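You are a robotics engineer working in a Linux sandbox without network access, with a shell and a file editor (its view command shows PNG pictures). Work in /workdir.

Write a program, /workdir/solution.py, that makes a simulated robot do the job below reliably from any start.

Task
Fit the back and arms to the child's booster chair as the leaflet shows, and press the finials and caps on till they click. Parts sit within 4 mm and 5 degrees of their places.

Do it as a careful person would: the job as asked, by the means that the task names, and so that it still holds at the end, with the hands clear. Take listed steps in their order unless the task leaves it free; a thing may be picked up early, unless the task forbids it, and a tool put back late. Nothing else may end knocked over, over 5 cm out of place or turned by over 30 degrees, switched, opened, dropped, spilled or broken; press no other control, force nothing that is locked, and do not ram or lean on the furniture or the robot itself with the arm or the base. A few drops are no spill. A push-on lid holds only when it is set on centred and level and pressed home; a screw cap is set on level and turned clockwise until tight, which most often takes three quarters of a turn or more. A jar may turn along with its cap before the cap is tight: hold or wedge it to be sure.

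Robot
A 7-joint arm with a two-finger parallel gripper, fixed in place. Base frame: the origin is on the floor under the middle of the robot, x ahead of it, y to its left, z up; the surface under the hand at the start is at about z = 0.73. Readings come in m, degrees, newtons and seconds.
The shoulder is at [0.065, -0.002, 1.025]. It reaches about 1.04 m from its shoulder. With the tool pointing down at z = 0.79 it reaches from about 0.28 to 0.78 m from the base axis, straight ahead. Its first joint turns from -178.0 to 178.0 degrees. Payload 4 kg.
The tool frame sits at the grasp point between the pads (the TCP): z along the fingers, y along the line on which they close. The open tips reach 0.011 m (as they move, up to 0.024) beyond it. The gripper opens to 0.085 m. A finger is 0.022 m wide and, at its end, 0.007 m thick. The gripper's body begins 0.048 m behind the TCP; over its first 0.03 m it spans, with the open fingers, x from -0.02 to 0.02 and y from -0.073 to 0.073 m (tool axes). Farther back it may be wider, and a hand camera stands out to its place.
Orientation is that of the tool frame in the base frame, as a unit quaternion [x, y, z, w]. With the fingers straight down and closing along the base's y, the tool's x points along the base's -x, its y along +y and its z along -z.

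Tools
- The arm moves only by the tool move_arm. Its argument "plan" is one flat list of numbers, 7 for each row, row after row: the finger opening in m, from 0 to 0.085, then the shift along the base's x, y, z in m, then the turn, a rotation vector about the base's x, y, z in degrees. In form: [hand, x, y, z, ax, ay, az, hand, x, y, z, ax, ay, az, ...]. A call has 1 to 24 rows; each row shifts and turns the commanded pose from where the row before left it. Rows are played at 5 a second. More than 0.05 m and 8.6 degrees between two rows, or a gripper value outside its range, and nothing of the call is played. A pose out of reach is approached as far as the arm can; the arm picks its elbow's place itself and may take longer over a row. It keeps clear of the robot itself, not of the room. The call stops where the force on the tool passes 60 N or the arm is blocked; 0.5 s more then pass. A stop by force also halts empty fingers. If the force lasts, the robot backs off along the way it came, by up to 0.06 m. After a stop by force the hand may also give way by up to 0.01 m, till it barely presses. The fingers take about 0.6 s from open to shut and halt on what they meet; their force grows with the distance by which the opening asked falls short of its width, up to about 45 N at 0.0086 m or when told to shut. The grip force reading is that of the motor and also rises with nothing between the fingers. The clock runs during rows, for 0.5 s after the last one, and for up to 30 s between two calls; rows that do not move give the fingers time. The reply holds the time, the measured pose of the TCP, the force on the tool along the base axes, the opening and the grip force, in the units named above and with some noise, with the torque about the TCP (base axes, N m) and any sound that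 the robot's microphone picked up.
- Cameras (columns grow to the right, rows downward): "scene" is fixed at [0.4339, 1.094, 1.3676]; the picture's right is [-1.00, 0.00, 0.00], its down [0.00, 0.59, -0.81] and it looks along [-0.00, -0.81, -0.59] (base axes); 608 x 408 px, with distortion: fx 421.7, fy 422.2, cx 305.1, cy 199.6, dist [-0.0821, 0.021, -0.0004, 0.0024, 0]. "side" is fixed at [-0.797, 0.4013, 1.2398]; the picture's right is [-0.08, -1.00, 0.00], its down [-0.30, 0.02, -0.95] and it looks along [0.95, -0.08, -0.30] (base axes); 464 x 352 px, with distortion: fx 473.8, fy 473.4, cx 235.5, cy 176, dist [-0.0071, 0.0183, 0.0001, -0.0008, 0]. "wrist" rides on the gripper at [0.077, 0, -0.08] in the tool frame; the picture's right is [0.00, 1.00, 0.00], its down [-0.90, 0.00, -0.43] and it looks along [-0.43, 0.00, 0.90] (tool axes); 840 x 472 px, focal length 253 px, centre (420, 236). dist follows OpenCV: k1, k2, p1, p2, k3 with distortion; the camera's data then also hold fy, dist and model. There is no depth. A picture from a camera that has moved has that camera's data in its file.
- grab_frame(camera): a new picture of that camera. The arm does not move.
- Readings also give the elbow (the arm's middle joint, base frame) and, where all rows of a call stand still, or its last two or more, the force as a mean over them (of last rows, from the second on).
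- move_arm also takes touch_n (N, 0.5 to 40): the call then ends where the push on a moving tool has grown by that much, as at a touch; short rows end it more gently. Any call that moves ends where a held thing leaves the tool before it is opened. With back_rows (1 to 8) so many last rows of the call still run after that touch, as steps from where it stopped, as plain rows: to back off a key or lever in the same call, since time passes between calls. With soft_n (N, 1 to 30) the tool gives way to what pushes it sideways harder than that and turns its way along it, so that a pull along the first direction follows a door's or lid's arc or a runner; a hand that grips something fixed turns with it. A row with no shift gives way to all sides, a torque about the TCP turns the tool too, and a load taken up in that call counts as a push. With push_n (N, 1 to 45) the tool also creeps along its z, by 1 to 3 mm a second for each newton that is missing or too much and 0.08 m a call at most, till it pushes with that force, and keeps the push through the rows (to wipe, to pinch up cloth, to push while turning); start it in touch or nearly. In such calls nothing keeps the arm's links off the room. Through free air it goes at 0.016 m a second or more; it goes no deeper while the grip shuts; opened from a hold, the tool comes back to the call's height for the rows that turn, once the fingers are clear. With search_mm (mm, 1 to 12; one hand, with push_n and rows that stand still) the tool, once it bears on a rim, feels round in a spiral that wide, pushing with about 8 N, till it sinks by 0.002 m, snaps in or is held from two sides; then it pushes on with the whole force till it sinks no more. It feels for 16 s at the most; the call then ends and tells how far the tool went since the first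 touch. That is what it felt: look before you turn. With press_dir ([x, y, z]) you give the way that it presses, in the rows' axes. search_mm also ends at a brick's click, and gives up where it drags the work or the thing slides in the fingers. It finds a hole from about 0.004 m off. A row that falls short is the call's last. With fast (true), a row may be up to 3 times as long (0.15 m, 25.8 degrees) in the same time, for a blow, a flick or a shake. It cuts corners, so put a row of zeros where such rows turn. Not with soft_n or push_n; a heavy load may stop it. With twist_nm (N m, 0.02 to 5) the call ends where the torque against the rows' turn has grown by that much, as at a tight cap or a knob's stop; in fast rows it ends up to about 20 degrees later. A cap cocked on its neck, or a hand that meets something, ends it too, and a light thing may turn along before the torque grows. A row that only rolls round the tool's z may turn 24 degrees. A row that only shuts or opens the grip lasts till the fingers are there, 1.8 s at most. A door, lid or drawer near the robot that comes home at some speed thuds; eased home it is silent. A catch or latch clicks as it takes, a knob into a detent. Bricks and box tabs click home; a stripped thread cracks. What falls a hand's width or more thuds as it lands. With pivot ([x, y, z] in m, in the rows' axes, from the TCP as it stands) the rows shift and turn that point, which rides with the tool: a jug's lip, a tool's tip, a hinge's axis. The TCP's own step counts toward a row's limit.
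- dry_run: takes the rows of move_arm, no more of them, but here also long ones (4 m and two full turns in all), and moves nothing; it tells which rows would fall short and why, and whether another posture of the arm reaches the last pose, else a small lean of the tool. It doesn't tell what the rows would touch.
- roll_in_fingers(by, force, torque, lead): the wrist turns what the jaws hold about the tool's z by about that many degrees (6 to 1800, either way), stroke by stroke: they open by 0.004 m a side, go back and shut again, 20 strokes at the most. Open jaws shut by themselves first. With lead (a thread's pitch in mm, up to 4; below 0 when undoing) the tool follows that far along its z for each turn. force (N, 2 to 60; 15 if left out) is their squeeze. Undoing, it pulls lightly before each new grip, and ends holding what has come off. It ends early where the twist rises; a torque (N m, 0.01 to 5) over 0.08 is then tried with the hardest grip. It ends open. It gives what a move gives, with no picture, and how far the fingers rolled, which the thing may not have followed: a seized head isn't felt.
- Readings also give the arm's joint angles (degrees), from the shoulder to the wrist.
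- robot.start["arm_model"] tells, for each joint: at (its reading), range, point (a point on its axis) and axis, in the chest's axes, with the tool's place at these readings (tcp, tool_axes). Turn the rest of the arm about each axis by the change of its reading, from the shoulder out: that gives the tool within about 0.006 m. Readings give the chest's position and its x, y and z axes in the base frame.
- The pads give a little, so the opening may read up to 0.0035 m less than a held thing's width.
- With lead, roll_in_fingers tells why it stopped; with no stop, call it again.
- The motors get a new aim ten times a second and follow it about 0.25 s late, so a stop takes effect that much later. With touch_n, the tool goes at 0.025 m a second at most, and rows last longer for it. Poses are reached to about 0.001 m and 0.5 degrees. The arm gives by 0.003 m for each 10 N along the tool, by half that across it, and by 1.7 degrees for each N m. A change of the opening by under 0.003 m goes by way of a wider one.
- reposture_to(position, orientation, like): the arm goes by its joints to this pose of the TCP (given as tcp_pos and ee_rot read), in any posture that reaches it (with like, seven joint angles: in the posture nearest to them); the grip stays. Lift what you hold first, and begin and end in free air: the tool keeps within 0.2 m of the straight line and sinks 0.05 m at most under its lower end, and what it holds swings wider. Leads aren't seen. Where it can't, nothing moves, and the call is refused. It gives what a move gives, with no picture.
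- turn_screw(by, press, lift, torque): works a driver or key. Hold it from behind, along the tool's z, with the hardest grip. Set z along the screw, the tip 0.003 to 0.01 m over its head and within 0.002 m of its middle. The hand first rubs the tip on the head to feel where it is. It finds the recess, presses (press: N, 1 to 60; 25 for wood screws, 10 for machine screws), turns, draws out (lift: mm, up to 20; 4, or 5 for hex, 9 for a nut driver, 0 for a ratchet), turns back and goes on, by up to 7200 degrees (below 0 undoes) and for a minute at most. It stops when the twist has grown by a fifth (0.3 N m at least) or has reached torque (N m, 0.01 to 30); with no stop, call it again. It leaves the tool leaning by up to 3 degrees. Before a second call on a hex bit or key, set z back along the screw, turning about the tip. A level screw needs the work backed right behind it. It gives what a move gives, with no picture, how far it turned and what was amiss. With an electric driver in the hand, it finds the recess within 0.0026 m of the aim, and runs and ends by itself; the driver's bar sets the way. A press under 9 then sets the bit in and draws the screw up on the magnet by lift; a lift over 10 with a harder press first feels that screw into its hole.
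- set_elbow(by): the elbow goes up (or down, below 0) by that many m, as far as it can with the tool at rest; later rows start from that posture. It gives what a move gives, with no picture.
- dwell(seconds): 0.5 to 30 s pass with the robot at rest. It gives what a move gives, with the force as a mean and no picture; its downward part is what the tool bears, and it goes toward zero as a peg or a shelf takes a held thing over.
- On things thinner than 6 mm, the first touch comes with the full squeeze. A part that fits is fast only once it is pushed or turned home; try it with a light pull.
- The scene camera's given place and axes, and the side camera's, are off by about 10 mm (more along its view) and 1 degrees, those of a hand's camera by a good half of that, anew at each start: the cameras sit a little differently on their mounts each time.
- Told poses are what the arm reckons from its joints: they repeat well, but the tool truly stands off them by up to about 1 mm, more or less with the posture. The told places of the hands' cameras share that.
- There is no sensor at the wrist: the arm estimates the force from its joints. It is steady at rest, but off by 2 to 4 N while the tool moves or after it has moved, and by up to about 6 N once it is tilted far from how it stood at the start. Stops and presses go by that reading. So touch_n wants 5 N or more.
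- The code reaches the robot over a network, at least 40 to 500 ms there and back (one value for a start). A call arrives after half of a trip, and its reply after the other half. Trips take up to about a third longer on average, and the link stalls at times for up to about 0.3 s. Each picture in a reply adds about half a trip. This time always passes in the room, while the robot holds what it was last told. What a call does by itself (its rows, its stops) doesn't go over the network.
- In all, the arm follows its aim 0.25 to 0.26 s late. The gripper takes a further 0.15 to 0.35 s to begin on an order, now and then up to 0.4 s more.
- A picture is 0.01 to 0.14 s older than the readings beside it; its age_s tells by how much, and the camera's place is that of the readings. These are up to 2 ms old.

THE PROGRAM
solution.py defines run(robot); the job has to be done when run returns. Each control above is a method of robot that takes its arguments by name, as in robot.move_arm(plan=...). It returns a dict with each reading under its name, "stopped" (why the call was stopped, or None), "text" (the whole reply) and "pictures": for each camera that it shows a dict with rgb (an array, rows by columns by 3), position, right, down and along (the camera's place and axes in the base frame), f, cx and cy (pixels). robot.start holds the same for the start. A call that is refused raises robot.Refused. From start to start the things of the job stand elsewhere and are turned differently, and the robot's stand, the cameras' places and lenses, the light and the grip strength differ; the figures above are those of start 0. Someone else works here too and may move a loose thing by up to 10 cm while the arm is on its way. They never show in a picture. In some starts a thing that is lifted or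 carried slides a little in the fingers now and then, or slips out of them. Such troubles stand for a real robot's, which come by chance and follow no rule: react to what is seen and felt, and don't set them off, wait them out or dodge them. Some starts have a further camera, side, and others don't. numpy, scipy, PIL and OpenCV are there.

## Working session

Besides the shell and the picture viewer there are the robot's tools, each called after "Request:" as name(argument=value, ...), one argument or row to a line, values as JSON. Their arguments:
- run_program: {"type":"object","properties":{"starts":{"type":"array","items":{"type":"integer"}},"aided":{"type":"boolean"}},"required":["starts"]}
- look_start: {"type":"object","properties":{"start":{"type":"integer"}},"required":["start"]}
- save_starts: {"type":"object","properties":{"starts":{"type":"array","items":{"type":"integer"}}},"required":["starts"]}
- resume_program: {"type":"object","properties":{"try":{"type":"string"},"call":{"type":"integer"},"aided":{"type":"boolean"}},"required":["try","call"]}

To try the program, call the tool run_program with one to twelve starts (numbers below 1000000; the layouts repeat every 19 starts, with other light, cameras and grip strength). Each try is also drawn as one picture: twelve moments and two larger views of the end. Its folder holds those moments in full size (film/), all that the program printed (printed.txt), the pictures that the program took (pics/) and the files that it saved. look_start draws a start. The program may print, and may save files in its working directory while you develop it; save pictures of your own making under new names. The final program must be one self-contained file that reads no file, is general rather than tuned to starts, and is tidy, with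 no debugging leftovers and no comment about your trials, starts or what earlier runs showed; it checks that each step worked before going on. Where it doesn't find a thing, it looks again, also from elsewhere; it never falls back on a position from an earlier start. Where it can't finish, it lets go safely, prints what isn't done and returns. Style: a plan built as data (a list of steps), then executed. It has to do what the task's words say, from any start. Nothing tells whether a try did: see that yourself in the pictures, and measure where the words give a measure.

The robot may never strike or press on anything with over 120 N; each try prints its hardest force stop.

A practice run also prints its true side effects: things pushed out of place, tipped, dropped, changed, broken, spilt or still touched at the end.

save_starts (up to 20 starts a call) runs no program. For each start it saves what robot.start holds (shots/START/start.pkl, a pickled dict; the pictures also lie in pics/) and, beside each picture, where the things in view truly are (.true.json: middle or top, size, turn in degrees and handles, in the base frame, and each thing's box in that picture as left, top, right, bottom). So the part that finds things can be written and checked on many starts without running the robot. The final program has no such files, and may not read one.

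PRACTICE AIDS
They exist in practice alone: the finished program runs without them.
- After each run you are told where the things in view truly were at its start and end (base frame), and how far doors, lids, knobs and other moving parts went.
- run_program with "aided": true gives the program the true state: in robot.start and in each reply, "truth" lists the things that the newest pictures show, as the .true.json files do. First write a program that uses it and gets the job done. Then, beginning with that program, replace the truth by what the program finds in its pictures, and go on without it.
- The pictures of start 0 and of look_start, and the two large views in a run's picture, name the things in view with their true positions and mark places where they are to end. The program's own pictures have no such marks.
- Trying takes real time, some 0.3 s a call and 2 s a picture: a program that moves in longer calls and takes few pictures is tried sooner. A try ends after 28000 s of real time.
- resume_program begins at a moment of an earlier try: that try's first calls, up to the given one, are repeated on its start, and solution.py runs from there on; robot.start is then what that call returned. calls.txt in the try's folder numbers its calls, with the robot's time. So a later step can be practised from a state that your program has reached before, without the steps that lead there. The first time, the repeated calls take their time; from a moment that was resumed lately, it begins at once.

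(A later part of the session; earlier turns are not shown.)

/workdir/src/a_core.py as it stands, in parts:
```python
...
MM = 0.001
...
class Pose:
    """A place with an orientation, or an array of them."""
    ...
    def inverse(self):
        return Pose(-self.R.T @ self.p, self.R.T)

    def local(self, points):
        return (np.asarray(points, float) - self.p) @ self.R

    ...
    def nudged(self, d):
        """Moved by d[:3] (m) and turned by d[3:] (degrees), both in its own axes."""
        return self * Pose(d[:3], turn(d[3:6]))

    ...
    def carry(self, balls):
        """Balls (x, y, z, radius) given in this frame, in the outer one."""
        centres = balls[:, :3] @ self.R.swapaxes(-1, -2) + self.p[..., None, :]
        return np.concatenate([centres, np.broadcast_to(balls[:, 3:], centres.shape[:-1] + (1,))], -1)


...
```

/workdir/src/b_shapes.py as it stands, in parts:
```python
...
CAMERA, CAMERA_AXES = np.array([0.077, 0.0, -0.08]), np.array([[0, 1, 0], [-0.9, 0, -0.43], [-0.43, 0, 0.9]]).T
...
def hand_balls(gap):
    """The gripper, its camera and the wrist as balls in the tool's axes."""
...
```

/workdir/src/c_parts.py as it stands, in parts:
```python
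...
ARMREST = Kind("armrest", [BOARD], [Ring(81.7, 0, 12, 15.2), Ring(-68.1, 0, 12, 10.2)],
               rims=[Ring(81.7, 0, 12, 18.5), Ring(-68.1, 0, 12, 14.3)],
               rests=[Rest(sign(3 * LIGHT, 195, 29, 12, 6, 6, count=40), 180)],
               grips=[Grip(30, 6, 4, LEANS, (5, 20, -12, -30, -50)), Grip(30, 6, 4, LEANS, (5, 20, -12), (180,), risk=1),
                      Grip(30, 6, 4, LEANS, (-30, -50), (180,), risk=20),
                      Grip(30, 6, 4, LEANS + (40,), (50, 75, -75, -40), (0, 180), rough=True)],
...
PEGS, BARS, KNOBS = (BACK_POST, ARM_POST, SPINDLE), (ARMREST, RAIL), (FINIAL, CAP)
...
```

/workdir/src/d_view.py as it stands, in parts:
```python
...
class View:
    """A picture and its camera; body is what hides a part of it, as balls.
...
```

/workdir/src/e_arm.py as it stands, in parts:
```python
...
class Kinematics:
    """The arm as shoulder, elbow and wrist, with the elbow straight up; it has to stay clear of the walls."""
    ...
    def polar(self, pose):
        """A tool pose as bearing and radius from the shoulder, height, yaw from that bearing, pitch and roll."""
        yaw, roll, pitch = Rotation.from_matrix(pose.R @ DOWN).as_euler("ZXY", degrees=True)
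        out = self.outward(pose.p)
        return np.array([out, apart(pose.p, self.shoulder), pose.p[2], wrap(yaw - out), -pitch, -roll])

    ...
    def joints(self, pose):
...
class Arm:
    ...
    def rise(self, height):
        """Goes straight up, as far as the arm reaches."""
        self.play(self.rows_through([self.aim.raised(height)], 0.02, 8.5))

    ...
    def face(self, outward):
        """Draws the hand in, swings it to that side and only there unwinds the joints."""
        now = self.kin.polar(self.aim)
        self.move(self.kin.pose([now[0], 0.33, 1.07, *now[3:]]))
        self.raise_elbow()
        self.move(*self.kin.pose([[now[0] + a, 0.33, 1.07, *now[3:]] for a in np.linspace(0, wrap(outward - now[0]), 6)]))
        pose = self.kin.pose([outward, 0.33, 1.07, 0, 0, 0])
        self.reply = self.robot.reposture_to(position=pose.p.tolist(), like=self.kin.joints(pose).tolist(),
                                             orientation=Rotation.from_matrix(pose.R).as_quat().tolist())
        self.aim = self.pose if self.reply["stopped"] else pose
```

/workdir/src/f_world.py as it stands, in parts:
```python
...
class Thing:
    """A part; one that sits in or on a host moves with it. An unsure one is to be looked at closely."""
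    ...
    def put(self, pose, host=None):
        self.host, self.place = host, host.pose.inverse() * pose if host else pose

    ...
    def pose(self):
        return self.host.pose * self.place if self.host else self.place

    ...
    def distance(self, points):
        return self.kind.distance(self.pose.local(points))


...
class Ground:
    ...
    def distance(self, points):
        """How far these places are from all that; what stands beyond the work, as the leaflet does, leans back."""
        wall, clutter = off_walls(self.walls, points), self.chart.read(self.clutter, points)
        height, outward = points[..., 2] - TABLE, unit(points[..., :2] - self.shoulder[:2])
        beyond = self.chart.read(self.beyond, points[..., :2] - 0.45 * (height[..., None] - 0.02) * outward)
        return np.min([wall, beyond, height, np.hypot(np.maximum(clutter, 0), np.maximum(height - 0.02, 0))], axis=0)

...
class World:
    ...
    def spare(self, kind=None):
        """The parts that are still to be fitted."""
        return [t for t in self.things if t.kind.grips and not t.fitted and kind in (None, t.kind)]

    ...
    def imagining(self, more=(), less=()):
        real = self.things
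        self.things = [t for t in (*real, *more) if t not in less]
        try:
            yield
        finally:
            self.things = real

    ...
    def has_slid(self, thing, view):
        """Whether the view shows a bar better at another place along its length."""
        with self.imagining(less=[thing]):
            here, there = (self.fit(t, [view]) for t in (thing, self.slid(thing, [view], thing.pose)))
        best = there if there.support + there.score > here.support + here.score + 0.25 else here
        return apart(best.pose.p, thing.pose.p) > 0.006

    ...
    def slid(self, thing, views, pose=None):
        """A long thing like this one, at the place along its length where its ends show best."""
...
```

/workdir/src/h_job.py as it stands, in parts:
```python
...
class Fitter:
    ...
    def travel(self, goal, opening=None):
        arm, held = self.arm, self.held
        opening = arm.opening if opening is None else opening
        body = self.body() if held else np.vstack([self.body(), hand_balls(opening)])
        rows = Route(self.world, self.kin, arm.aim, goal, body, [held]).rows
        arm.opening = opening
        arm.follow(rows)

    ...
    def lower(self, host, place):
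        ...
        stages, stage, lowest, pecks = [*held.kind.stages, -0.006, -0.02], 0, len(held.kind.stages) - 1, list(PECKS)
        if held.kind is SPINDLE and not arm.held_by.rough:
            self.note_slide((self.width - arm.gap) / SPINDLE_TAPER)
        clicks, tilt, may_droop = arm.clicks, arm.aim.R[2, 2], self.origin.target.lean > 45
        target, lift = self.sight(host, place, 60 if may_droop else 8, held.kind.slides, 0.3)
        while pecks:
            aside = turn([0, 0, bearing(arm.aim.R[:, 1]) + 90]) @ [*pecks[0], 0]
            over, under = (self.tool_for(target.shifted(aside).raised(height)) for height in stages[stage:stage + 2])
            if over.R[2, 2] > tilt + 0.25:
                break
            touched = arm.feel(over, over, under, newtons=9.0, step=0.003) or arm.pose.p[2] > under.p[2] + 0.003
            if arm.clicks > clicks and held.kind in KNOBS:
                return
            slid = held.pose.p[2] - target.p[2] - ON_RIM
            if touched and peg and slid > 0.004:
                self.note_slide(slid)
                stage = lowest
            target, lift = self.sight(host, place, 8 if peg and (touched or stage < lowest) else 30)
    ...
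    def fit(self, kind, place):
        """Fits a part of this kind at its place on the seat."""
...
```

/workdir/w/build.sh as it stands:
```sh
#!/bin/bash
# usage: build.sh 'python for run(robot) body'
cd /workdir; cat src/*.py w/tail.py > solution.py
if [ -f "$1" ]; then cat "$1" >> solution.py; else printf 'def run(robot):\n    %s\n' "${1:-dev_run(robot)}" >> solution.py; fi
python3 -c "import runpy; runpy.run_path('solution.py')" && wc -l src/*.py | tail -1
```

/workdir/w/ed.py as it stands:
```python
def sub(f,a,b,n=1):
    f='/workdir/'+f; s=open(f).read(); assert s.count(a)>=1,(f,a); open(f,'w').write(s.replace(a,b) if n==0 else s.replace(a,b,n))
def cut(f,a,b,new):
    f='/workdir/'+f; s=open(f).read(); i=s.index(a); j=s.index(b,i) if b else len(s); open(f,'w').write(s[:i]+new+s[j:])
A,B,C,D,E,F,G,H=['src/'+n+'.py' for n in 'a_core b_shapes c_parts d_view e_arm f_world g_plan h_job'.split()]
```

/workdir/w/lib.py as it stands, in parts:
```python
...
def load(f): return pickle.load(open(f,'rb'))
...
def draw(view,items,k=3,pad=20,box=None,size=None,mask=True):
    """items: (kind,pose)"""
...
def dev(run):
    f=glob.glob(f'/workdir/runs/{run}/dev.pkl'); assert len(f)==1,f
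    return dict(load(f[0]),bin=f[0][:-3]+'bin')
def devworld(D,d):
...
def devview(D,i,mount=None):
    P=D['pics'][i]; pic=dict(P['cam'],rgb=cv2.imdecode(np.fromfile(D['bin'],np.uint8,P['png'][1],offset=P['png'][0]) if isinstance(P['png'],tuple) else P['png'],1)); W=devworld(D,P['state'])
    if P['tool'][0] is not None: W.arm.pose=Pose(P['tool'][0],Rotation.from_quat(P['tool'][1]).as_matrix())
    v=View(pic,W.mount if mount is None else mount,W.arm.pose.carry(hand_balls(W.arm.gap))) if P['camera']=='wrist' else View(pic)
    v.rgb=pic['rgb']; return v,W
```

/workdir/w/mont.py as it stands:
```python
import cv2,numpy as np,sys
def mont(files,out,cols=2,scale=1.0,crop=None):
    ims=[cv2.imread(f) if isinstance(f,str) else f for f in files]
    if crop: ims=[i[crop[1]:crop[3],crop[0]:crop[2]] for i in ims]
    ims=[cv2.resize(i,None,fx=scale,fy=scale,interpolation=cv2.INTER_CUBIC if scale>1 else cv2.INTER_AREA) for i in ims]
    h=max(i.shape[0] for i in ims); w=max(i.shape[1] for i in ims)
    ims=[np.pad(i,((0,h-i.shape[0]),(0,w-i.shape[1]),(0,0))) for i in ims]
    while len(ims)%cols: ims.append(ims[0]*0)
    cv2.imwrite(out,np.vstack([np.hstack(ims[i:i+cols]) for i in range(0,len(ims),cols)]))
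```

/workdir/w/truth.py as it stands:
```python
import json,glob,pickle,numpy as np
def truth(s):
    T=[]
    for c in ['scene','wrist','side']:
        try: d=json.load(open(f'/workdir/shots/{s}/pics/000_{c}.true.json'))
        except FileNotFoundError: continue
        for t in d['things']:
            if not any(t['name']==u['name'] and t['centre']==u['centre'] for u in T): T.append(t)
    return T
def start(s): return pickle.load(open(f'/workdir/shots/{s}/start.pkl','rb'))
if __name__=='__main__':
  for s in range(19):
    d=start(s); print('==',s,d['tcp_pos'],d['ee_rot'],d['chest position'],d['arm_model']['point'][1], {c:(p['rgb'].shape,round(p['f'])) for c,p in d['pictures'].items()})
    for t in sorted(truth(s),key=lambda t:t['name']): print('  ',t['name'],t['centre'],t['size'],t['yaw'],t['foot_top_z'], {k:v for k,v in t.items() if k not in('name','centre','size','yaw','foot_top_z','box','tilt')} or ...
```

```bash
cd /workdir/w; python3 - <<'E'
from lib import *
d='/workdir/runs/048_start239/'
calls=[l.split() for l in open(d+'calls.txt')]; g=[int(c[0]) for c in calls if c[3]=='grab_frame']
fs=[f for f in sorted(glob.glob(d+'pics/*.png'),key=lambda f:int(os.path.basename(f).split('_')[0])) if not os.path.basename(f).startswith('000')]
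print(len(g),len(fs))
K=Kinematics.__new__(Kinematics); K.__dict__.update({'shoulder': np.array([0.0601, 0.0001, 1.0249]), 'upper': 0.42074, 'fore': 0.31445, 'tool': 0.3095, 'walls': np.zeros((0,3))})
sel=[]
for c,f in zip(g,fs):
    if 112<=c<=178:
        j=json.load(open(f[:-3]+'json')); cam=Pose(j['position'],Rotation.from_matrix(np.column_stack([j['right'],j['down'],j['along']])).as_matrix())
        tool=cam*Pose(CAMERA,CAMERA_AXES).inverse(); print(c,os.path.basename(f)[:3],np.round(tool.p*1000,1),np.round(K.polar(tool)[3:],1),round(K.joints(tool)[5]),end=' | ' if c%4 else '\n')
        if c in (120,124,128,132,144,174): sel.append(f)
mont(sel,'a.png',cols=3,scale=1.0,crop=(170,0,690,472))
E
```

```text
168 168
113 137 [200.2 709.1 821.6] [-30.8   9.9  -0.1] 65 | 116 141 [200.9 708.4 754.7] [-30.7  10.2   0.3] 58
120 146 [ 369.1  374.8 1014.6] [-5.2 10.1  0.2] 61
122 148 [ 368.5  374.7 1001.7] [-6.6 10.  -0. ] 59 | 124 150 [368.7 374.3 961.6] [-6.  10.7 -0.1] 51
126 152 [ 367.   373.6 1002.7] [-5.7 15.8 -0.2] 50 | 128 155 [367.8 373.9 960.6] [-5.6 14.3  0. ] 45
130 157 [367.  373.6 943.7] [-5.7 13.3 -0.2] 43 | 132 159 [367.8 373.7 923.7] [-5.6 13.7  0.1] 39
134 161 [367.7 373.4 905. ] [-6.  13.7 -0.3] 36 | 136 163 [369.2 374.9 924.2] [-6.   6.9 -0.2] 50
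138 166 [369.5 375.9 904.8] [-5.6 10.4  0.2] 42 | 140 168 [370.  376.  895.4] [-6.1  8.  -0.3] 44
142 170 [365.6 373.2 906.7] [-5.3 20.   0.1] 26 | 144 172 [365.4 371.7 902.5] [-5.7 21.   0. ] 24
146 174 [365.3 372.1 906.4] [-5.7 21.4 -0.4] 24 | 148 177 [367.  375.  895.4] [-5.9 13.  -0.1] 36
150 179 [369.2 374.4 904.2] [-5.6  8.6 -0. ] 44 | 152 181 [368.  372.7 894.9] [-4.7 19.9  0.2] 24
154 183 [365.  371.1 899.8] [-4.9 22.4 -0.1] 21 | 156 185 [368.3 374.4 893.7] [-5.2 26.1 -0.1] 14
158 187 [364.3 370.2 898.9] [-5.2 29.4 -0.1] 9 | 160 190 [362.3 369.  893.6] [-5.3 31.2  0.1] 6
162 192 [362.7 369.3 899. ] [-5.3 32.6 -0.1] 6 | 164 194 [364.  372.8 892.5] [-5.4 33.2 -0.2] 6
166 196 [362.1 368.3 898.6] [-5.2 35.6  0.4] 8 | 168 198 [364.1 367.1 892.4] [-5.4 37.1 -0.3] 12
170 200 [361.8 368.  897.6] [-5.2 37.8  0.1] 12 | 172 203 [366.  369.3 891. ] [-4.8 38.5 -0. ] 14
174 205 [365.1 369.1 878.3] [-4.9 38.6 -0.2] 17 | 176 207 [361.5 365.9 890.7] [-5.4 50.1  0.4] 42
```

View /workdir/w/a.png

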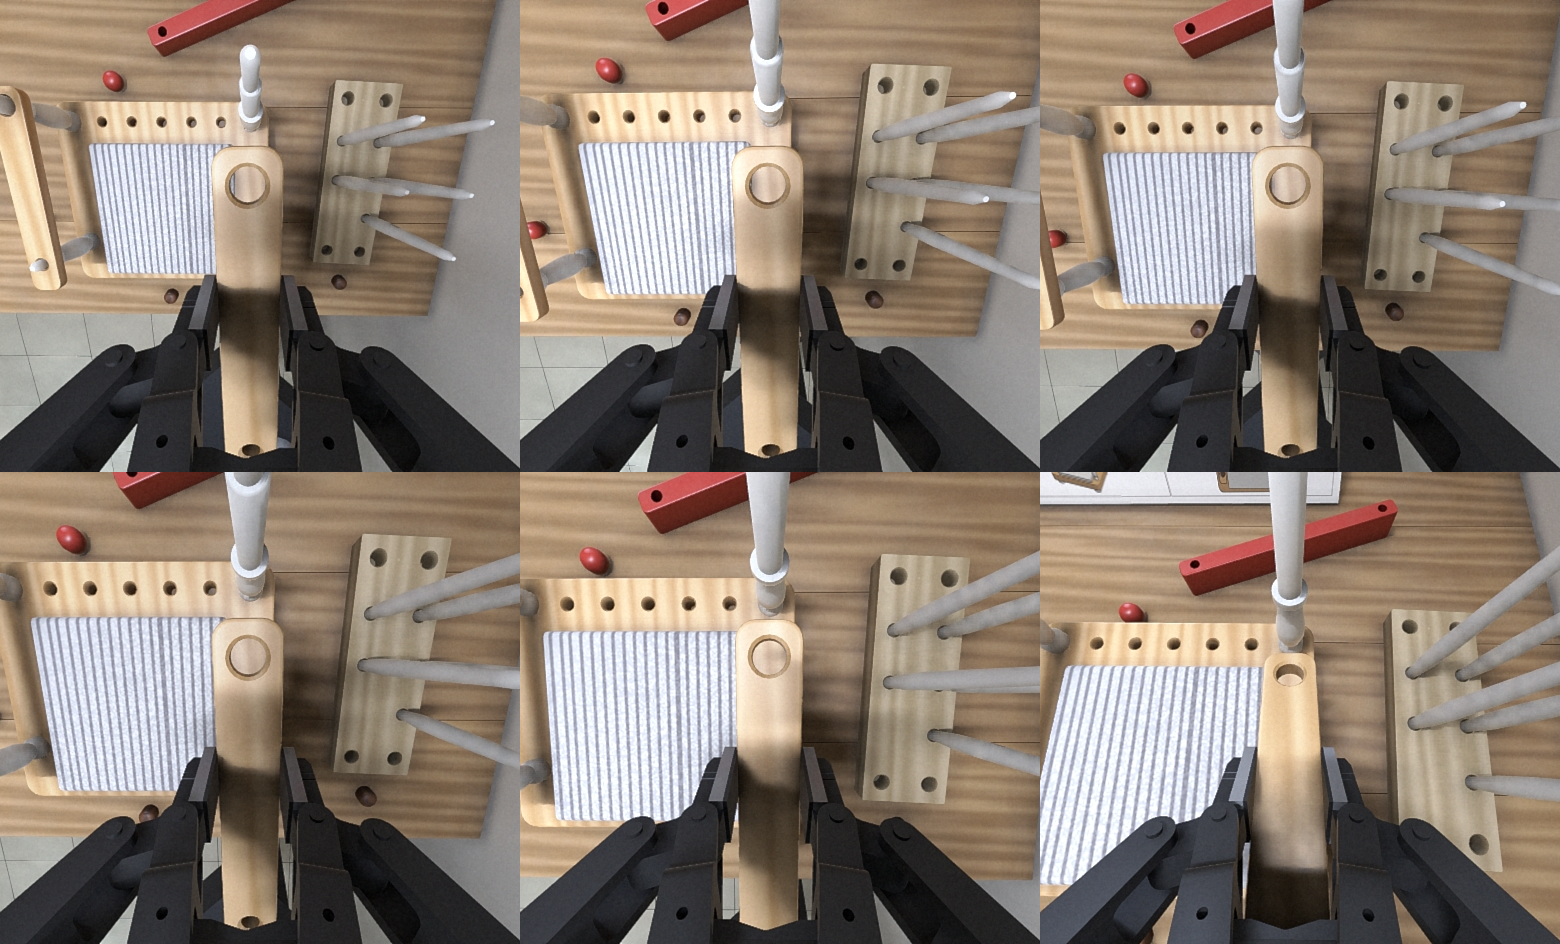

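```bash
cd /workdir/w; cat > t239.py <<'E'
from lib import *
D=dev('049_start239'); d='/workdir/runs/048_start239/pics/'
def fview(n,W,gap):
    j=json.load(open(d+f'{n}_wrist.json')); j['rgb']=cv2.imread(d+f'{n}_wrist.png')[...,::-1].copy()
    cam=Pose(j['position'],Rotation.from_matrix(np.column_stack([j['right'],j['down'],j['along']])).as_matrix()); tool=cam*Pose(CAMERA,CAMERA_AXES).inverse()
    v=View(j,W.mount,tool.carry(hand_balls(gap))); v.rgb=j['rgb']; v.tool=tool; return v
W=devworld(D,D['states'][38]); t=W.spare(ARMREST)[0]; print(D['states'][38]['name'],t.pose.p)
if __name__=='__main__':
  ims=[]
  for n in (137,141):
    v=fview(n,W,0.043)
    here=W.fit(t,[v])
    with W.imagining(less=[t]): s=W.slid(t,[v],t.pose); there=W.fit(s,[v])
    print(n,[(round(f.support,2),round(f.ends,2),f.count,np.round(t.pose.local(f.pose.p)*1000,1)) for f in (here,there)])
    with W.imagining(less=[t]):
        for L in (-70,-60,-50,-30,0,30,60):
            f=W.fit(Thing(ARMREST,t.pose.nudged([L*MM,0,0,0,0,0])),[v]); print('   ',L,round(f.support,2),round(f.ends,2),f.count,np.round(t.pose.local(f.pose.p)*1000,1))
    ims.append(draw(v,[(ARMREST,here.pose)],k=1,box=(120,0,720,472)))
  mont(ims,'a.png')
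E
python3 t239.py
```

```text
fit [0.22311876 0.73323287 0.73      ]
137 [(np.float64(0.9), np.float64(0.69), 156, array([-0.1,  0. ,  0. ])), (np.float64(0.9), np.float64(0.69), 156, array([-0.1,  0. ,  0. ]))]
    -70 0.42 0.08 154 [-62.3  -0.    0. ]
    -60 0.45 0.09 154 [-57.8  -0.    0. ]
    -50 0.47 0.11 153 [-47.5  -0.    0. ]
    -30 0.54 0.13 155 [-33.2   0.    0. ]
    0 0.9 0.69 156 [-0.1  0.   0. ]
    30 0.55 0.01 147 [25.9  0.   0. ]
    60 0.59 0.12 112 [55.1  0.   0. ]
141 [(np.float64(0.47), np.float64(0.08), 138, array([-0.9, -4.3,  0. ])), (np.float64(0.31), np.float64(0.31), 76, array([93.8, -4.4,  0. ]))]
    -70 0.66 0.13 106 [-68.9  -3.9   0. ]
    -60 0.84 0.78 116 [-58.8  -4.    0. ]
    -50 0.82 0.59 121 [-57.1  -4.    0. ]
    -30 0.54 0.13 146 [-35.7  -4.1   0. ]
    0 0.47 0.08 138 [-0.9 -4.3  0. ]
    30 0.45 0.06 105 [30.3 -4.6  0. ]
    60 0.36 0.05 94 [52.2 -4.7  0. ]
```

View /workdir/w/a.png

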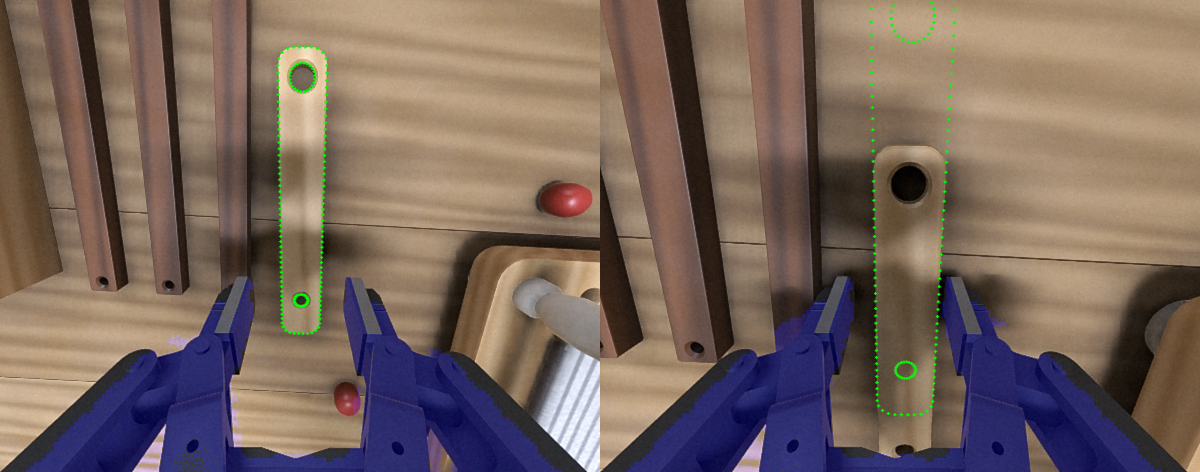

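```bash
cd /workdir/w; python3 - <<'E'
from ed import *
sub(F,'''            here, there = (self.fit(t, [view]) for t in (thing, self.slid(thing, [view], thing.pose)))
''','''            here = self.fit(thing, [view])
            there = self.fit(self.slid(thing, [view], here.pose), [view])
''')
sub(E,'''        pose = self.kin.pose([outward, 0.33, 1.07, 0, 0, 0])
        self.reply = self.robot.reposture_to(position=pose.p.tolist(), like=self.kin.joints(pose).tolist(),
                                             orientation=Rotation.from_matrix(pose.R).as_quat().tolist())
        self.aim = self.pose if self.reply["stopped"] else pose
''','''        self.unwind(self.kin.pose([outward, 0.33, 1.07, 0, 0, 0]))

    def right_wrist(self):
        """Turns the wrist back, high over the table, if it has bent over to the other side."""
        if self.reply["joint angles"][5] < 0:
            self.rise(max(1.07 - self.aim.p[2], 0))
            self.unwind(self.aim)

    def unwind(self, pose):
        """Goes by the joints to this pose, in the posture that the kinematics reckon with."""
        self.reply = self.robot.reposture_to(position=pose.p.tolist(), like=self.kin.joints(pose).tolist(),
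                                             orientation=Rotation.from_matrix(pose.R).as_quat().tolist())
        self.aim = self.pose if self.reply["stopped"] else pose
''')
sub(H,'''        opening = arm.opening if opening is None else opening
''','''        arm.right_wrist()
        opening = arm.opening if opening is None else opening
''')
sub(H,'''            if over.R[2, 2] > tilt + 0.25:
''','''            if over.R[2, 2] > tilt + 0.25 or self.kin.joints(over)[5] < 8:
''')
E
cat bars.py; python3 - <<'E'
from t239 import *
for n in (137,141): print(W.has_slid(t,fview(n,W,0.043)))
E
```

```text
import glob,re,numpy as np
for kind in ('armrest','crest rail'):
  Z=[];N=[]
  for f in sorted(glob.glob('/workdir/runs/0[3-9]*/dev.txt')):
    S=open(f).read().split('== lower')[1:]
    for s in S:
        s=s.split('\n',1)[1].split('== ')[0]
        h=re.findall(r'held '+kind+r' sup (\S+) .* lean (\S+) z (\S+)\n.*true-held \[(.*?)\] tilt (\S+)',s)
        if not h: continue
        v=np.array([[float(x) for x in a[3].split()] for a in h]); Z.append(v[0]); N.append(len(h))
        if abs(v[0,2])>2.5 or len(h)>(10 if kind=='armrest' else 6): print(f.split('/')[3],kind,len(h),'first',v[0],h[0][:2],h[0][4],'last',v[-1],h[-1][1:3],h[-1][4])
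  print(kind,len(Z),np.percentile(Z,[2,10,50,90,98],axis=0).round(1).tolist(),np.bincount(N))
fit [0.22311876 0.73323287 0.73      ]
False
True
```

```bash
cd /workdir/w; cat > slidt.py <<'E'
from lib import *
rng=np.random.default_rng(0); n=fa=0; miss=[]; tot=0
for f in sorted(glob.glob('/workdir/runs/04[2-9]*/dev.pkl')):
    run=f.split('/')[3]; D=dev(run)
    for i,p in enumerate(D['pics']):
        if p['camera']!='wrist' or p['tool'][0] is None or p['tool'][0][2]>0.785 or p['tool'][2]<0.03: continue
        W=devworld(D,p['state']); c=[t for t in W.spare() if t.kind in BARS and t.unsure and t.host is None and t.distance(np.array([p['tool'][0]]))[0]<0.035]
        if not c: continue
        v,W2=devview(D,i); t=c[0]; n+=1
        if W.has_slid(t,v): fa+=1; print('alarm',run,i,t.kind.name)
        true=t.pose
        for k in range(3):
            L=rng.choice([-1,1])*rng.uniform(12,95); y=rng.uniform(-6,6); t.put(true.nudged([L*MM,y*MM,0,0,0,rng.uniform(-2,2)])); tot+=1
            if not W.has_slid(t,v): miss.append((run[4:],t.kind.name[:3],round(L),round(y)))
print(n,fa,tot,len(miss),miss)
E
time python3 slidt.py
```

```text
0 0 0 0 []
real	0m1.343s
user	0m1.127s
sys	0m0.078s
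```

```bash
cd /workdir/w; ls ../runs/04[2-9]*/dev.pkl | wc -l; python3 - <<'E'
from lib import *
D=dev('049_start239')
for i,p in enumerate(D['pics']):
    if p['camera']=='wrist' and p['tool'][0][2]<0.8:
        W=devworld(D,p['state']); print(i,p['tool'][0],p['tool'][2],[(t.kind.name,t.unsure,round(t.distance(np.array([p['tool'][0]]))[0],3)) for t in W.spare() if t.kind in BARS])
E
```

```text
40Traceback (most recent call last):
  File "<stdin>", line 4, in <module>
TypeError: 'NoneType' object is not subscriptable
```

```bash
cd /workdir/w; sed -i "s/if p\['camera'\]!='wrist' or p\['tool'\]\[0\] is None or p\['tool'\]\[0\]\[2\]>0.785 or p\['tool'\]\[2\]<0.03: continue/if p['camera']!='wrist' or p['state']['tool'][0][2]>0.785 or p['state']['gap']<0.03: continue/; s/np.array(\[p\['tool'\]\[0\]\])/np.array([p['state']['tool'][0]])/" slidt.py; time python3 slidt.py
```

```text
100 0 300 19 [('start197', 'arm', -52, 5), ('start197', 'arm', 40, -1), ('start197', 'arm', 31, 1), ('start199', 'arm', 13, 3), ('start205', 'cre', 94, -4), ('start210', 'arm', 81, 0), ('start210', 'arm', 75, -1), ('start210', 'cre', 19, 2), ('start215', 'cre', 85, 5), ('start218', 'arm', -84, -2), ('start221', 'cre', -66, -3), ('start222', 'arm', 35, -1), ('start213', 'arm', 33, 3), ('start223', 'arm', 39, 3), ('start223', 'arm', 36, 4), ('start227', 'cre', -12, 0), ('start229', 'arm', 43, -5), ('start239', 'arm', 54, -1), ('start239', 'cre', -15, -4)]
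real	0m33.291s
user	0m32.294s
sys	0m0.411s
```

```bash
cd /workdir; w/build.sh 'dev_run(robot)'; awk 'length>124{print FILENAME": "FNR}' src/*.py; cat w/stat.py
```

```text
  2196 total
import sys,glob,re
for d in sorted(glob.glob(f'/workdir/runs/{sys.argv[1]}_*')):
    L=open(d+'/dev.txt').read().splitlines()
    c=lambda s: sum(s in l for l in L)
    print(d.split('/')[-1], 'take',c('== take'),'lower',c('== lower'),'rearr',c('== rearrange'),'pull',c('== shove'),'search',c('== search'),'close',c('== look_closely'),'push',c('== push_home'),'drop',c('FORCED'),'pics',c(' PIC '),'|',L[-1][:11])
    for i,l in enumerate(L):
        if '!! ' in l and '!! ' not in L[i-1]: print('    ',l[:130])
```

Request:
run_program(
  starts=[241,242,243,244,245,246,247,248,249],
  aided=true,
)

```text
start 241: the program ran to its end; ended at 588 s after 372 calls; force stops 0; side effects: none; picture: runs/051_start241/film.png
truly, at the start (base frame, m): booster chair seat middle [0.535, 0.451, 0.759], turned 47.0 degrees; chair back post middle [0.637, 0.234, 0.844], turned -48.0 degrees; chair back post middle [0.605, 0.27, 0.844], turned -48.0 degrees; chair arm post middle [0.488, 0.1, 0.795], turned -48.0 degrees; chair arm post middle [0.456, 0.136, 0.795], turned -48.0 degrees; chair spindle middle [0.599, 0.2, 0.826], turned -48.0 degrees; chair spindle middle [0.567, 0.236, 0.826], turned -48.0 degrees; chair spindle middle [0.562, 0.167, 0.826], turned -48.0 degrees; chair spindle middle [0.53, 0.203, 0.826], turned -48.0 degrees; chair spindle middle [0.525, 0.134, 0.826], turned -48.0 degrees; chair armrest middle [0.465, 0.631, 0.736], turned 136.0 degrees; chair armrest middle [0.389, 0.668, 0.736], turned -36.0 degrees; red crest rail middle [0.753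, 0.187, 0.747], turned 52.0 degrees; red chair finial middle [0.594, 0.079, 0.741], turned 140.0 degrees; red chair finial middle [0.327, 0.329, 0.741], turned -106.0 degrees; dark armrest cap middle [0.647, 0.326, 0.738], turned 67.0 degrees
truly, at the end (base frame, m): booster chair seat middle [0.46, 0.361, 0.759], turned 46.0 degrees; chair back post middle [0.469, 0.502, 0.864], turned -29.0 degrees; chair back post middle [0.319, 0.346, 0.864], turned -30.0 degrees; chair arm post middle [0.428, 0.243, 0.815], turned -29.0 degrees; chair arm post middle [0.577, 0.398, 0.815], turned -29.0 degrees; chair spindle middle [0.344, 0.373, 0.846], turned 1.0 degrees; chair spindle middle [0.394, 0.425, 0.846], turned -29.0 degrees; chair spindle middle [0.444, 0.476, 0.846], turned 1.0 degrees; chair spindle middle [0.369, 0.399, 0.846], turned 1.0 degrees; chair spindle middle [0.419, 0.451, 0.846], turned 1.0 degrees; chair armrest middle [0.528, 0.445, 0.857], turned 46.0 degrees; chair armrest middle [0.379, 0.29, 0.857], turned 46.0 degrees; red crest rail middle [0.394, 0.425, 0.943], turned 46.0 degrees; red chair finial middle [0.319, 0.347, 0.971], turned 170.0 degrees; red chair finial middle [0.469, 0.502, 0.971], turned -98.0 degrees; dark armrest cap middle [0.577, 0.398, 0.872], turned 112.0 degrees
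Trying to draw the seat within reach: the finial is not between the fingers.
finished 588.3

start 242: the program ran to its end; ended at 719 s after 432 calls; force stops 0; side effects: none; picture: runs/051_start242/film.png
truly, at the start (base frame, m): booster chair seat middle [0.401, 0.404, 0.759], turned -44.0 degrees; chair back post middle [0.69, 0.325, 0.844], turned -54.0 degrees; chair back post middle [0.662, 0.364, 0.844], turned -54.0 degrees; chair arm post middle [0.528, 0.208, 0.795], turned -54.0 degrees; chair arm post middle [0.5, 0.247, 0.795], turned -54.0 degrees; chair spindle middle [0.65, 0.296, 0.826], turned -54.0 degrees; chair spindle middle [0.622, 0.335, 0.826], turned -54.0 degrees; chair spindle middle [0.609, 0.267, 0.826], turned -54.0 degrees; chair spindle middle [0.581, 0.306, 0.826], turned -54.0 degrees; chair spindle middle [0.569, 0.237, 0.826], turned -54.0 degrees; chair armrest middle [0.259, 0.576, 0.736], turned 134.0 degrees; chair armrest middle [0.438, 0.659, 0.736], turned -133.0 degrees; red crest rail middle [0.637, 0.171, 0.747], turned -134.0 degrees; red chair finial middle [0.42, 0.158, 0.741], turned 175.0 degrees; red chair finial middle [0.131, 0.439, 0.741], turned 173.0 degrees; dark armrest cap middle [0.485, 0.075, 0.738], turned -179.0 degrees
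truly, at the end (base frame, m): booster chair seat middle [0.401, 0.404, 0.759], turned -44.0 degrees; chair back post middle [0.543, 0.395, 0.864], turned -32.0 degrees; chair back post middle [0.388, 0.545, 0.864], turned -18.0 degrees; chair arm post middle [0.438, 0.287, 0.815], turned -45.0 degrees; chair arm post middle [0.283, 0.437, 0.815], turned -14.0 degrees; chair spindle middle [0.517, 0.42, 0.846], turned 31.0 degrees; chair spindle middle [0.414, 0.52, 0.846], turned -89.0 degrees; chair spindle middle [0.465, 0.47, 0.846], turned -30.0 degrees; chair spindle middle [0.439, 0.495, 0.846], turned -152.0 degrees; chair spindle middle [0.491, 0.445, 0.846], turned 30.0 degrees; chair armrest middle [0.331, 0.485, 0.857], turned -44.0 degrees; chair armrest middle [0.486, 0.335, 0.857], turned -44.0 degrees; red crest rail middle [0.466, 0.47, 0.943], turned -44.0 degrees; red chair finial middle [0.543, 0.395, 0.971], turned 175.0 degrees; red chair finial middle [0.388, 0.545, 0.971], turned 159.0 degrees; dark armrest cap middle [0.283, 0.437, 0.872], turned -131.0 degrees
Trying to fit the spindle at -36 mm: the part slipped out of the fingers.
finished 719.2

start 243: the program ran to its end; ended at 774 s after 390 calls; force stops 0; side effects: none; picture: runs/051_start243/film.png
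truly, at the start (base frame, m): booster chair seat middle [0.462, 0.543, 0.759], turned -139.0 degrees; chair back post middle [0.642, 0.373, 0.844], turned -47.0 degrees; chair back post middle [0.61, 0.408, 0.844], turned -47.0 degrees; chair arm post middle [0.495, 0.237, 0.795], turned -47.0 degrees; chair arm post middle [0.463, 0.273, 0.795], turned -47.0 degrees; chair spindle middle [0.606, 0.339, 0.826], turned -47.0 degrees; chair spindle middle [0.573, 0.374, 0.826], turned -47.0 degrees; chair spindle middle [0.569, 0.305, 0.826], turned -47.0 degrees; chair spindle middle [0.536, 0.34, 0.826], turned -47.0 degrees; chair spindle middle [0.532, 0.271, 0.826], turned -47.0 degrees; chair armrest middle [0.406, 0.773, 0.736], turned -45.0 degrees; chair armrest middle [0.237, 0.639, 0.736], turned 133.0 degrees; red crest rail middle [0.644, 0.238, 0.747], turned 47.0 degrees; red chair finial middle [0.275, 0.589, 0.741], turned -86.0 degrees; red chair finial middle [0.357, 0.396, 0.741], turned 96.0 degrees; dark armrest cap middle [0.375, 0.268, 0.738], turned -69.0 degrees
truly, at the end (base frame, m): booster chair seat middle [0.365, 0.473, 0.759], turned -138.0 degrees; chair back post middle [0.346, 0.332, 0.864], turned -20.0 degrees; chair back post middle [0.507, 0.476, 0.864], turned -35.0 degrees; chair arm post middle [0.246, 0.444, 0.815], turned -3.0 degrees; chair arm post middle [0.407, 0.588, 0.815], turned -19.0 degrees; chair spindle middle [0.373, 0.356, 0.846], turned -3.0 degrees; chair spindle middle [0.48, 0.452, 0.846], turned -64.0 degrees; chair spindle middle [0.426, 0.404, 0.846], turned -34.0 degrees; chair spindle middle [0.453, 0.428, 0.846], turned -33.0 degrees; chair spindle middle [0.4, 0.38, 0.846], turned -5.0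 degrees; chair armrest middle [0.291, 0.393, 0.857], turned -139.0 degrees; chair armrest middle [0.453, 0.537, 0.857], turned -138.0 degrees; red crest rail middle [0.427, 0.404, 0.943], turned 42.0 degrees; red chair finial middle [0.346, 0.332, 0.971], turned -133.0 degrees; red chair finial middle [0.507, 0.476, 0.971], turned 93.0 degrees; dark armrest cap middle [0.407, 0.588, 0.872], turned 92.0 degrees
finished 772.8

start 244: the program ran to its end; ended at 903 s after 456 calls; force stops 0; side effects: none; picture: runs/051_start244/film.png
truly, at the start (base frame, m): booster chair seat middle [0.506, 0.364, 0.759], turned -47.0 degrees; chair back post middle [0.725, 0.26, 0.844], turned -43.0 degrees; chair back post middle [0.69, 0.292, 0.844], turned -43.0 degrees; chair arm post middle [0.589, 0.113, 0.795], turned -43.0 degrees; chair arm post middle [0.553, 0.146, 0.795], turned -43.0 degrees; chair spindle middle [0.691, 0.223, 0.826], turned -43.0 degrees; chair spindle middle [0.656, 0.256, 0.826], turned -43.0 degrees; chair spindle middle [0.657, 0.186, 0.826], turned -43.0 degrees; chair spindle middle [0.621, 0.219, 0.826], turned -43.0 degrees; chair spindle middle [0.623, 0.15, 0.826], turned -43.0 degrees; chair armrest middle [0.528, 0.698, 0.736], turned -46.0 degrees; chair armrest middle [0.641, 0.537, 0.736], turned -148.0 degrees; red crest rail middle [0.711, 0.119, 0.747], turned -138.0 degrees; red chair finial middle [0.301, 0.508, 0.741], turned -84.0 degrees; red chair finial middle [0.363, 0.289, 0.741], turned -1.0 degrees; dark armrest cap middle [0.468, 0.153, 0.738], turned -90.0 degrees
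truly, at the end (base frame, m): booster chair seat middle [0.49, 0.349, 0.759], turned -47.0 degrees; chair back post middle [0.631, 0.333, 0.864], turned -31.0 degrees; chair back post middle [0.484, 0.491, 0.864], turned -17.0 degrees; chair arm post middle [0.521, 0.231, 0.815], turned -17.0 degrees; chair arm post middle [0.374, 0.388, 0.815], turned -2.0 degrees; chair spindle middle [0.606, 0.36, 0.846], turned 43.0 degrees; chair spindle middle [0.508, 0.465, 0.846], turned -77.0 degrees; chair spindle middle [0.557, 0.412, 0.846], turned -17.0 degrees; chair spindle middle [0.532, 0.439, 0.846], turned -77.0 degrees; chair spindle middle [0.582, 0.386, 0.846], turned -77.0 degrees; chair armrest middle [0.424, 0.435, 0.857], turned -47.0 degrees; chair armrest middle [0.571, 0.277, 0.857], turned -47.0 degrees; red crest rail middle [0.558, 0.412, 0.943], turned 133.0 degrees; red chair finial middle [0.484, 0.491, 0.971], turned -85.0 degrees; red chair finial middle [0.631, 0.333, 0.971], turned 62.0 degrees; dark armrest cap middle [0.521, 0.231, 0.872], turned 28.0 degrees
finished 901.7

start 245: the program ran to its end; ended at 677 s after 398 calls; force stops 0; side effects: none; picture: runs/051_start245/film.png
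truly, at the start (base frame, m): booster chair seat middle [0.687, 0.089, 0.759], turned -171.0 degrees; chair back post middle [0.716, -0.145, 0.844], turned -89.0 degrees; chair back post middle [0.715, -0.097, 0.844], turned -89.0 degrees; chair arm post middle [0.516, -0.149, 0.795], turned -89.0 degrees; chair arm post middle [0.515, -0.101, 0.795], turned -89.0 degrees; chair spindle middle [0.666, -0.146, 0.826], turned -89.0 degrees; chair spindle middle [0.665, -0.098, 0.826], turned -89.0 degrees; chair spindle middle [0.616, -0.147, 0.826], turned -89.0 degrees; chair spindle middle [0.615, -0.099, 0.826], turned -89.0 degrees; chair spindle middle [0.566, -0.148, 0.826], turned -89.0 degrees; chair armrest middle [0.62, 0.266, 0.736], turned -96.0 degrees; chair armrest middle [0.717, 0.348, 0.736], turned 80.0 degrees; red crest rail middle [0.581, -0.227, 0.747], turned 2.0 degrees; red chair finial middle [0.557, 0.387, 0.741], turned -176.0 degrees; red chair finial middle [0.469, 0.067, 0.741], turned 132.0 degrees; dark armrest cap middle [0.392, 0.105, 0.738], turned -171.0 degrees
truly, at the end (base frame, m): booster chair seat middle [0.594, 0.073, 0.759], turned -170.0 degrees; chair back post middle [0.503, -0.035, 0.864], turned -81.0 degrees; chair back post middle [0.716, 0.0, 0.864], turned -81.0 degrees; chair arm post middle [0.477, 0.113, 0.815], turned -66.0 degrees; chair arm post middle [0.691, 0.149, 0.815], turned -66.0 degrees; chair spindle middle [0.609, -0.018, 0.846], turned -81.0 degrees; chair spindle middle [0.573, -0.023, 0.846], turned -95.0 degrees; chair spindle middle [0.538, -0.03, 0.846], turned -95.0 degrees; chair spindle middle [0.68, -0.006, 0.846], turned -81.0 degrees; chair spindle middle [0.644, -0.012,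 0.846], turned -80.0 degrees; chair armrest middle [0.702, 0.082, 0.857], turned -171.0 degrees; chair armrest middle [0.489, 0.046, 0.857], turned -170.0 degrees; red crest rail middle [0.609, -0.017, 0.943], turned 10.0 degrees; red chair finial middle [0.716, 0.0, 0.971], turned 135.0 degrees; red chair finial middle [0.503, -0.035, 0.971], turned 109.0 degrees; dark armrest cap middle [0.477, 0.113, 0.872], turned 169.0 degrees
Trying to draw the seat within reach: the cap is not between the fingers.
finished 676.9

start 246: the program ran to its end; ended at 640 s after 358 calls; force stops 0; side effects: none; picture: runs/051_start246/film.png
truly, at the start (base frame, m): booster chair seat middle [0.376, 0.498, 0.759], turned -44.0 degrees; chair back post middle [0.587, 0.385, 0.844], turned -49.0 degrees; chair back post middle [0.555, 0.421, 0.844], turned -49.0 degrees; chair arm post middle [0.437, 0.252, 0.795], turned -49.0 degrees; chair arm post middle [0.405, 0.288, 0.795], turned -49.0 degrees; chair spindle middle [0.55, 0.352, 0.826], turned -49.0 degrees; chair spindle middle [0.518, 0.388, 0.826], turned -49.0 degrees; chair spindle middle [0.512, 0.318, 0.826], turned -49.0 degrees; chair spindle middle [0.48, 0.354, 0.826], turned -49.0 degrees; chair spindle middle [0.475, 0.285, 0.826], turned -49.0 degrees; chair armrest middle [0.373, 0.739, 0.736], turned -144.0 degrees; chair armrest middle [0.195, 0.638, 0.736], turned 145.0 degrees; red crest rail middle [0.603, 0.278, 0.747], turned 43.0 degrees; red chair finial middle [0.19, 0.426, 0.741], turned -147.0 degrees; red chair finial middle [0.337, 0.279, 0.741], turned 161.0 degrees; dark armrest cap middle [0.394, 0.222, 0.738], turned 43.0 degrees
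truly, at the end (base frame, m): booster chair seat middle [0.358, 0.478, 0.759], turned -44.0 degrees; chair back post middle [0.5, 0.471, 0.864], turned -43.0 degrees; chair back post middle [0.343, 0.62, 0.864], turned -14.0 degrees; chair arm post middle [0.397, 0.362, 0.815], turned -29.0 degrees; chair arm post middle [0.24, 0.511, 0.815], turned -14.0 degrees; chair spindle middle [0.37, 0.595, 0.846], turned 32.0 degrees; chair spindle middle [0.474, 0.495, 0.846], turned 16.0 degrees; chair spindle middle [0.396, 0.57, 0.846], turned 31.0 degrees; chair spindle middle [0.448, 0.52, 0.846], turned 16.0 degrees; chair spindle middle [0.422, 0.545, 0.846], turned -28.0 degrees; chair armrest middle [0.443, 0.411, 0.857], turned -44.0 degrees; chair armrest middle [0.287, 0.56, 0.857], turned -44.0 degrees; red crest rail middle [0.422, 0.545, 0.943], turned 136.0 degrees; red chair finial middle [0.343, 0.619, 0.971], turned -101.0 degrees; red chair finial middle [0.5, 0.471, 0.971], turned -154.0 degrees; dark armrest cap middle [0.24, 0.511, 0.872], turned 88.0 degrees
finished 639.8

start 247: the program ran to its end; ended at 742 s after 360 calls; force stops 0; side effects: none; picture: runs/051_start247/film.png
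truly, at the start (base frame, m): booster chair seat middle [0.449, 0.43, 0.759], turned -40.0 degrees; chair back post middle [0.659, 0.289, 0.844], turned -44.0 degrees; chair back post middle [0.624, 0.322, 0.844], turned -44.0 degrees; chair arm post middle [0.52, 0.145, 0.795], turned -44.0 degrees; chair arm post middle [0.485, 0.178, 0.795], turned -44.0 degrees; chair spindle middle [0.624, 0.253, 0.826], turned -44.0 degrees; chair spindle middle [0.59, 0.286, 0.826], turned -44.0 degrees; chair spindle middle [0.589, 0.217, 0.826], turned -44.0 degrees; chair spindle middle [0.555, 0.25, 0.826], turned -44.0 degrees; chair spindle middle [0.555, 0.181, 0.826], turned -44.0 degrees; chair armrest middle [0.374, 0.622, 0.736], turned -45.0 degrees; chair armrest middle [0.254, 0.598, 0.736], turned -35.0 degrees; red crest rail middle [0.716, 0.211, 0.747], turned -137.0 degrees; red chair finial middle [0.393, 0.157, 0.741], turned 110.0 degrees; red chair finial middle [0.114, 0.45, 0.741], turned 40.0 degrees; dark armrest cap middle [0.254, 0.502, 0.738], turned 113.0 degrees
truly, at the end (base frame, m): booster chair seat middle [0.432, 0.41, 0.759], turned -40.0 degrees; chair back post middle [0.574, 0.411, 0.864], turned -26.0 degrees; chair back post middle [0.408, 0.55, 0.864], turned -10.0 degrees; chair arm post middle [0.312, 0.434, 0.815], turned 6.0 degrees; chair arm post middle [0.477, 0.296, 0.815], turned -25.0 degrees; chair spindle middle [0.518, 0.457, 0.846], turned -70.0 degrees; chair spindle middle [0.435, 0.526, 0.846], turned -85.0 degrees; chair spindle middle [0.546, 0.434, 0.846], turned 50.0 degrees; chair spindle middle [0.491, 0.48, 0.846], turned -26.0 degrees; chair spindle middle [0.463, 0.503, 0.846], turned 50.0 degrees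; chair armrest middle [0.521, 0.348, 0.857], turned -40.0 degrees; chair armrest middle [0.355, 0.486, 0.857], turned -40.0 degrees; red crest rail middle [0.491, 0.481, 0.943], turned 140.0 degrees; red chair finial middle [0.574, 0.411, 0.971], turned -129.0 degrees; red chair finial middle [0.408, 0.55, 0.971], turned -32.0 degrees; dark armrest cap middle [0.477, 0.296, 0.872], turned 74.0 degrees
finished 740.6

start 248: the program ran to its end; ended at 525 s after 341 calls; force stops 0; side effects: none; picture: runs/051_start248/film.png
truly, at the start (base frame, m): booster chair seat middle [0.391, 0.461, 0.759], turned -136.0 degrees; chair back post middle [0.549, 0.321, 0.844], turned -37.0 degrees; chair back post middle [0.51, 0.35, 0.844], turned -37.0 degrees; chair arm post middle [0.429, 0.161, 0.795], turned -37.0 degrees; chair arm post middle [0.39, 0.19, 0.795], turned -37.0 degrees; chair spindle middle [0.519, 0.281, 0.826], turned -37.0 degrees; chair spindle middle [0.48, 0.31, 0.826], turned -37.0 degrees; chair spindle middle [0.489, 0.241, 0.826], turned -37.0 degrees; chair spindle middle [0.45, 0.27, 0.826], turned -37.0 degrees; chair spindle middle [0.459, 0.201, 0.826], turned -37.0 degrees; chair armrest middle [0.305, 0.717, 0.736], turned -48.0 degrees; chair armrest middle [0.142, 0.62, 0.736], turned 33.0 degrees; red crest rail middle [0.586, 0.223, 0.747], turned 46.0 degrees; red chair finial middle [0.265, 0.283, 0.741], turned -27.0 degrees; red chair finial middle [0.196, 0.418, 0.741], turned 69.0 degrees; dark armrest cap middle [0.25, 0.331, 0.738], turned -41.0 degrees
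truly, at the end (base frame, m): booster chair seat middle [0.391, 0.461, 0.759], turned -136.0 degrees; chair back post middle [0.377, 0.319, 0.864], turned -32.0 degrees; chair back post middle [0.533, 0.47, 0.864], turned -32.0 degrees; chair arm post middle [0.428, 0.577, 0.815], turned -1.0 degrees; chair arm post middle [0.273, 0.427, 0.815], turned 0.0 degrees; chair spindle middle [0.429, 0.369, 0.846], turned -2.0 degrees; chair spindle middle [0.455, 0.395, 0.846], turned -31.0 degrees; chair spindle middle [0.507, 0.444, 0.846], turned -31.0 degrees; chair spindle middle [0.481, 0.419, 0.846], turned -16.0 degrees; chair spindle middle [0.403, 0.344, 0.846], turned 14.0 degrees; chair armrest middle [0.321, 0.378, 0.857], turned -136.0 degrees; chair armrest middle [0.476, 0.529, 0.857], turned -136.0 degrees; red crest rail middle [0.455, 0.395, 0.943], turned 44.0 degrees; red chair finial middle [0.533, 0.47, 0.971], turned -118.0 degrees; red chair finial middle [0.377, 0.32, 0.971], turned 66.0 degrees; dark armrest cap middle [0.273, 0.427, 0.872], turned -146.0 degrees
finished 525.1

start 249: the program ran to its end; ended at 522 s after 324 calls; force stops 0; side effects: none; picture: runs/051_start249/film.png
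truly, at the start (base frame, m): booster chair seat middle [0.34, 0.482, 0.759], turned -45.0 degrees; chair back post middle [0.574, 0.41, 0.844], turned -44.0 degrees; chair back post middle [0.54, 0.443, 0.844], turned -44.0 degrees; chair arm post middle [0.435, 0.266, 0.795], turned -44.0 degrees; chair arm post middle [0.401, 0.3, 0.795], turned -44.0 degrees; chair spindle middle [0.539, 0.374, 0.826], turned -44.0 degrees; chair spindle middle [0.505, 0.407, 0.826], turned -44.0 degrees; chair spindle middle [0.505, 0.338, 0.826], turned -44.0 degrees; chair spindle middle [0.47, 0.371, 0.826], turned -44.0 degrees; chair spindle middle [0.47, 0.302, 0.826], turned -44.0 degrees; chair armrest middle [0.325, 0.713, 0.736], turned -52.0 degrees; chair armrest middle [0.255, 0.757, 0.736], turned -47.0 degrees; red crest rail middle [0.596, 0.294, 0.747], turned 59.0 degrees; red chair finial middle [0.192, 0.58, 0.741], turned 86.0 degrees; red chair finial middle [0.277, 0.279, 0.741], turned -107.0 degrees; dark armrest cap middle [0.434, 0.638, 0.738], turned -125.0 degrees
truly, at the end (base frame, m): booster chair seat middle [0.34, 0.482, 0.759], turned -45.0 degrees; chair back post middle [0.481, 0.47, 0.864], turned -30.0 degrees; chair back post middle [0.329, 0.623, 0.864], turned -15.0 degrees; chair arm post middle [0.375, 0.364, 0.815], turned -30.0 degrees; chair arm post middle [0.223, 0.517, 0.815], turned -15.0 degrees; chair spindle middle [0.456, 0.496, 0.846], turned 30.0 degrees; chair spindle middle [0.354, 0.598, 0.846], turned 30.0 degrees; chair spindle middle [0.379, 0.572, 0.846], turned 33.0 degrees; chair spindle middle [0.431, 0.521, 0.846], turned 15.0 degrees; chair spindle middle [0.405, 0.547, 0.846], turned -15.0 degrees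; chair armrest middle [0.423, 0.412, 0.857], turned -45.0 degrees; chair armrest middle [0.271, 0.565, 0.857], turned -45.0 degrees; red crest rail middle [0.405, 0.547, 0.943], turned -45.0 degrees; red chair finial middle [0.481, 0.47, 0.971], turned 146.0 degrees; red chair finial middle [0.329, 0.623, 0.971], turned -3.0 degrees; dark armrest cap middle [0.375, 0.364, 0.872], turned -169.0 degrees
finished 521.8
```

```bash
cd /workdir; cp -r src w/src_old12; w/build.sh 'dev_run(robot,drops=0.5,kinds=(ARMREST,RAIL),last=14)'
```

```text
  2196 total
```

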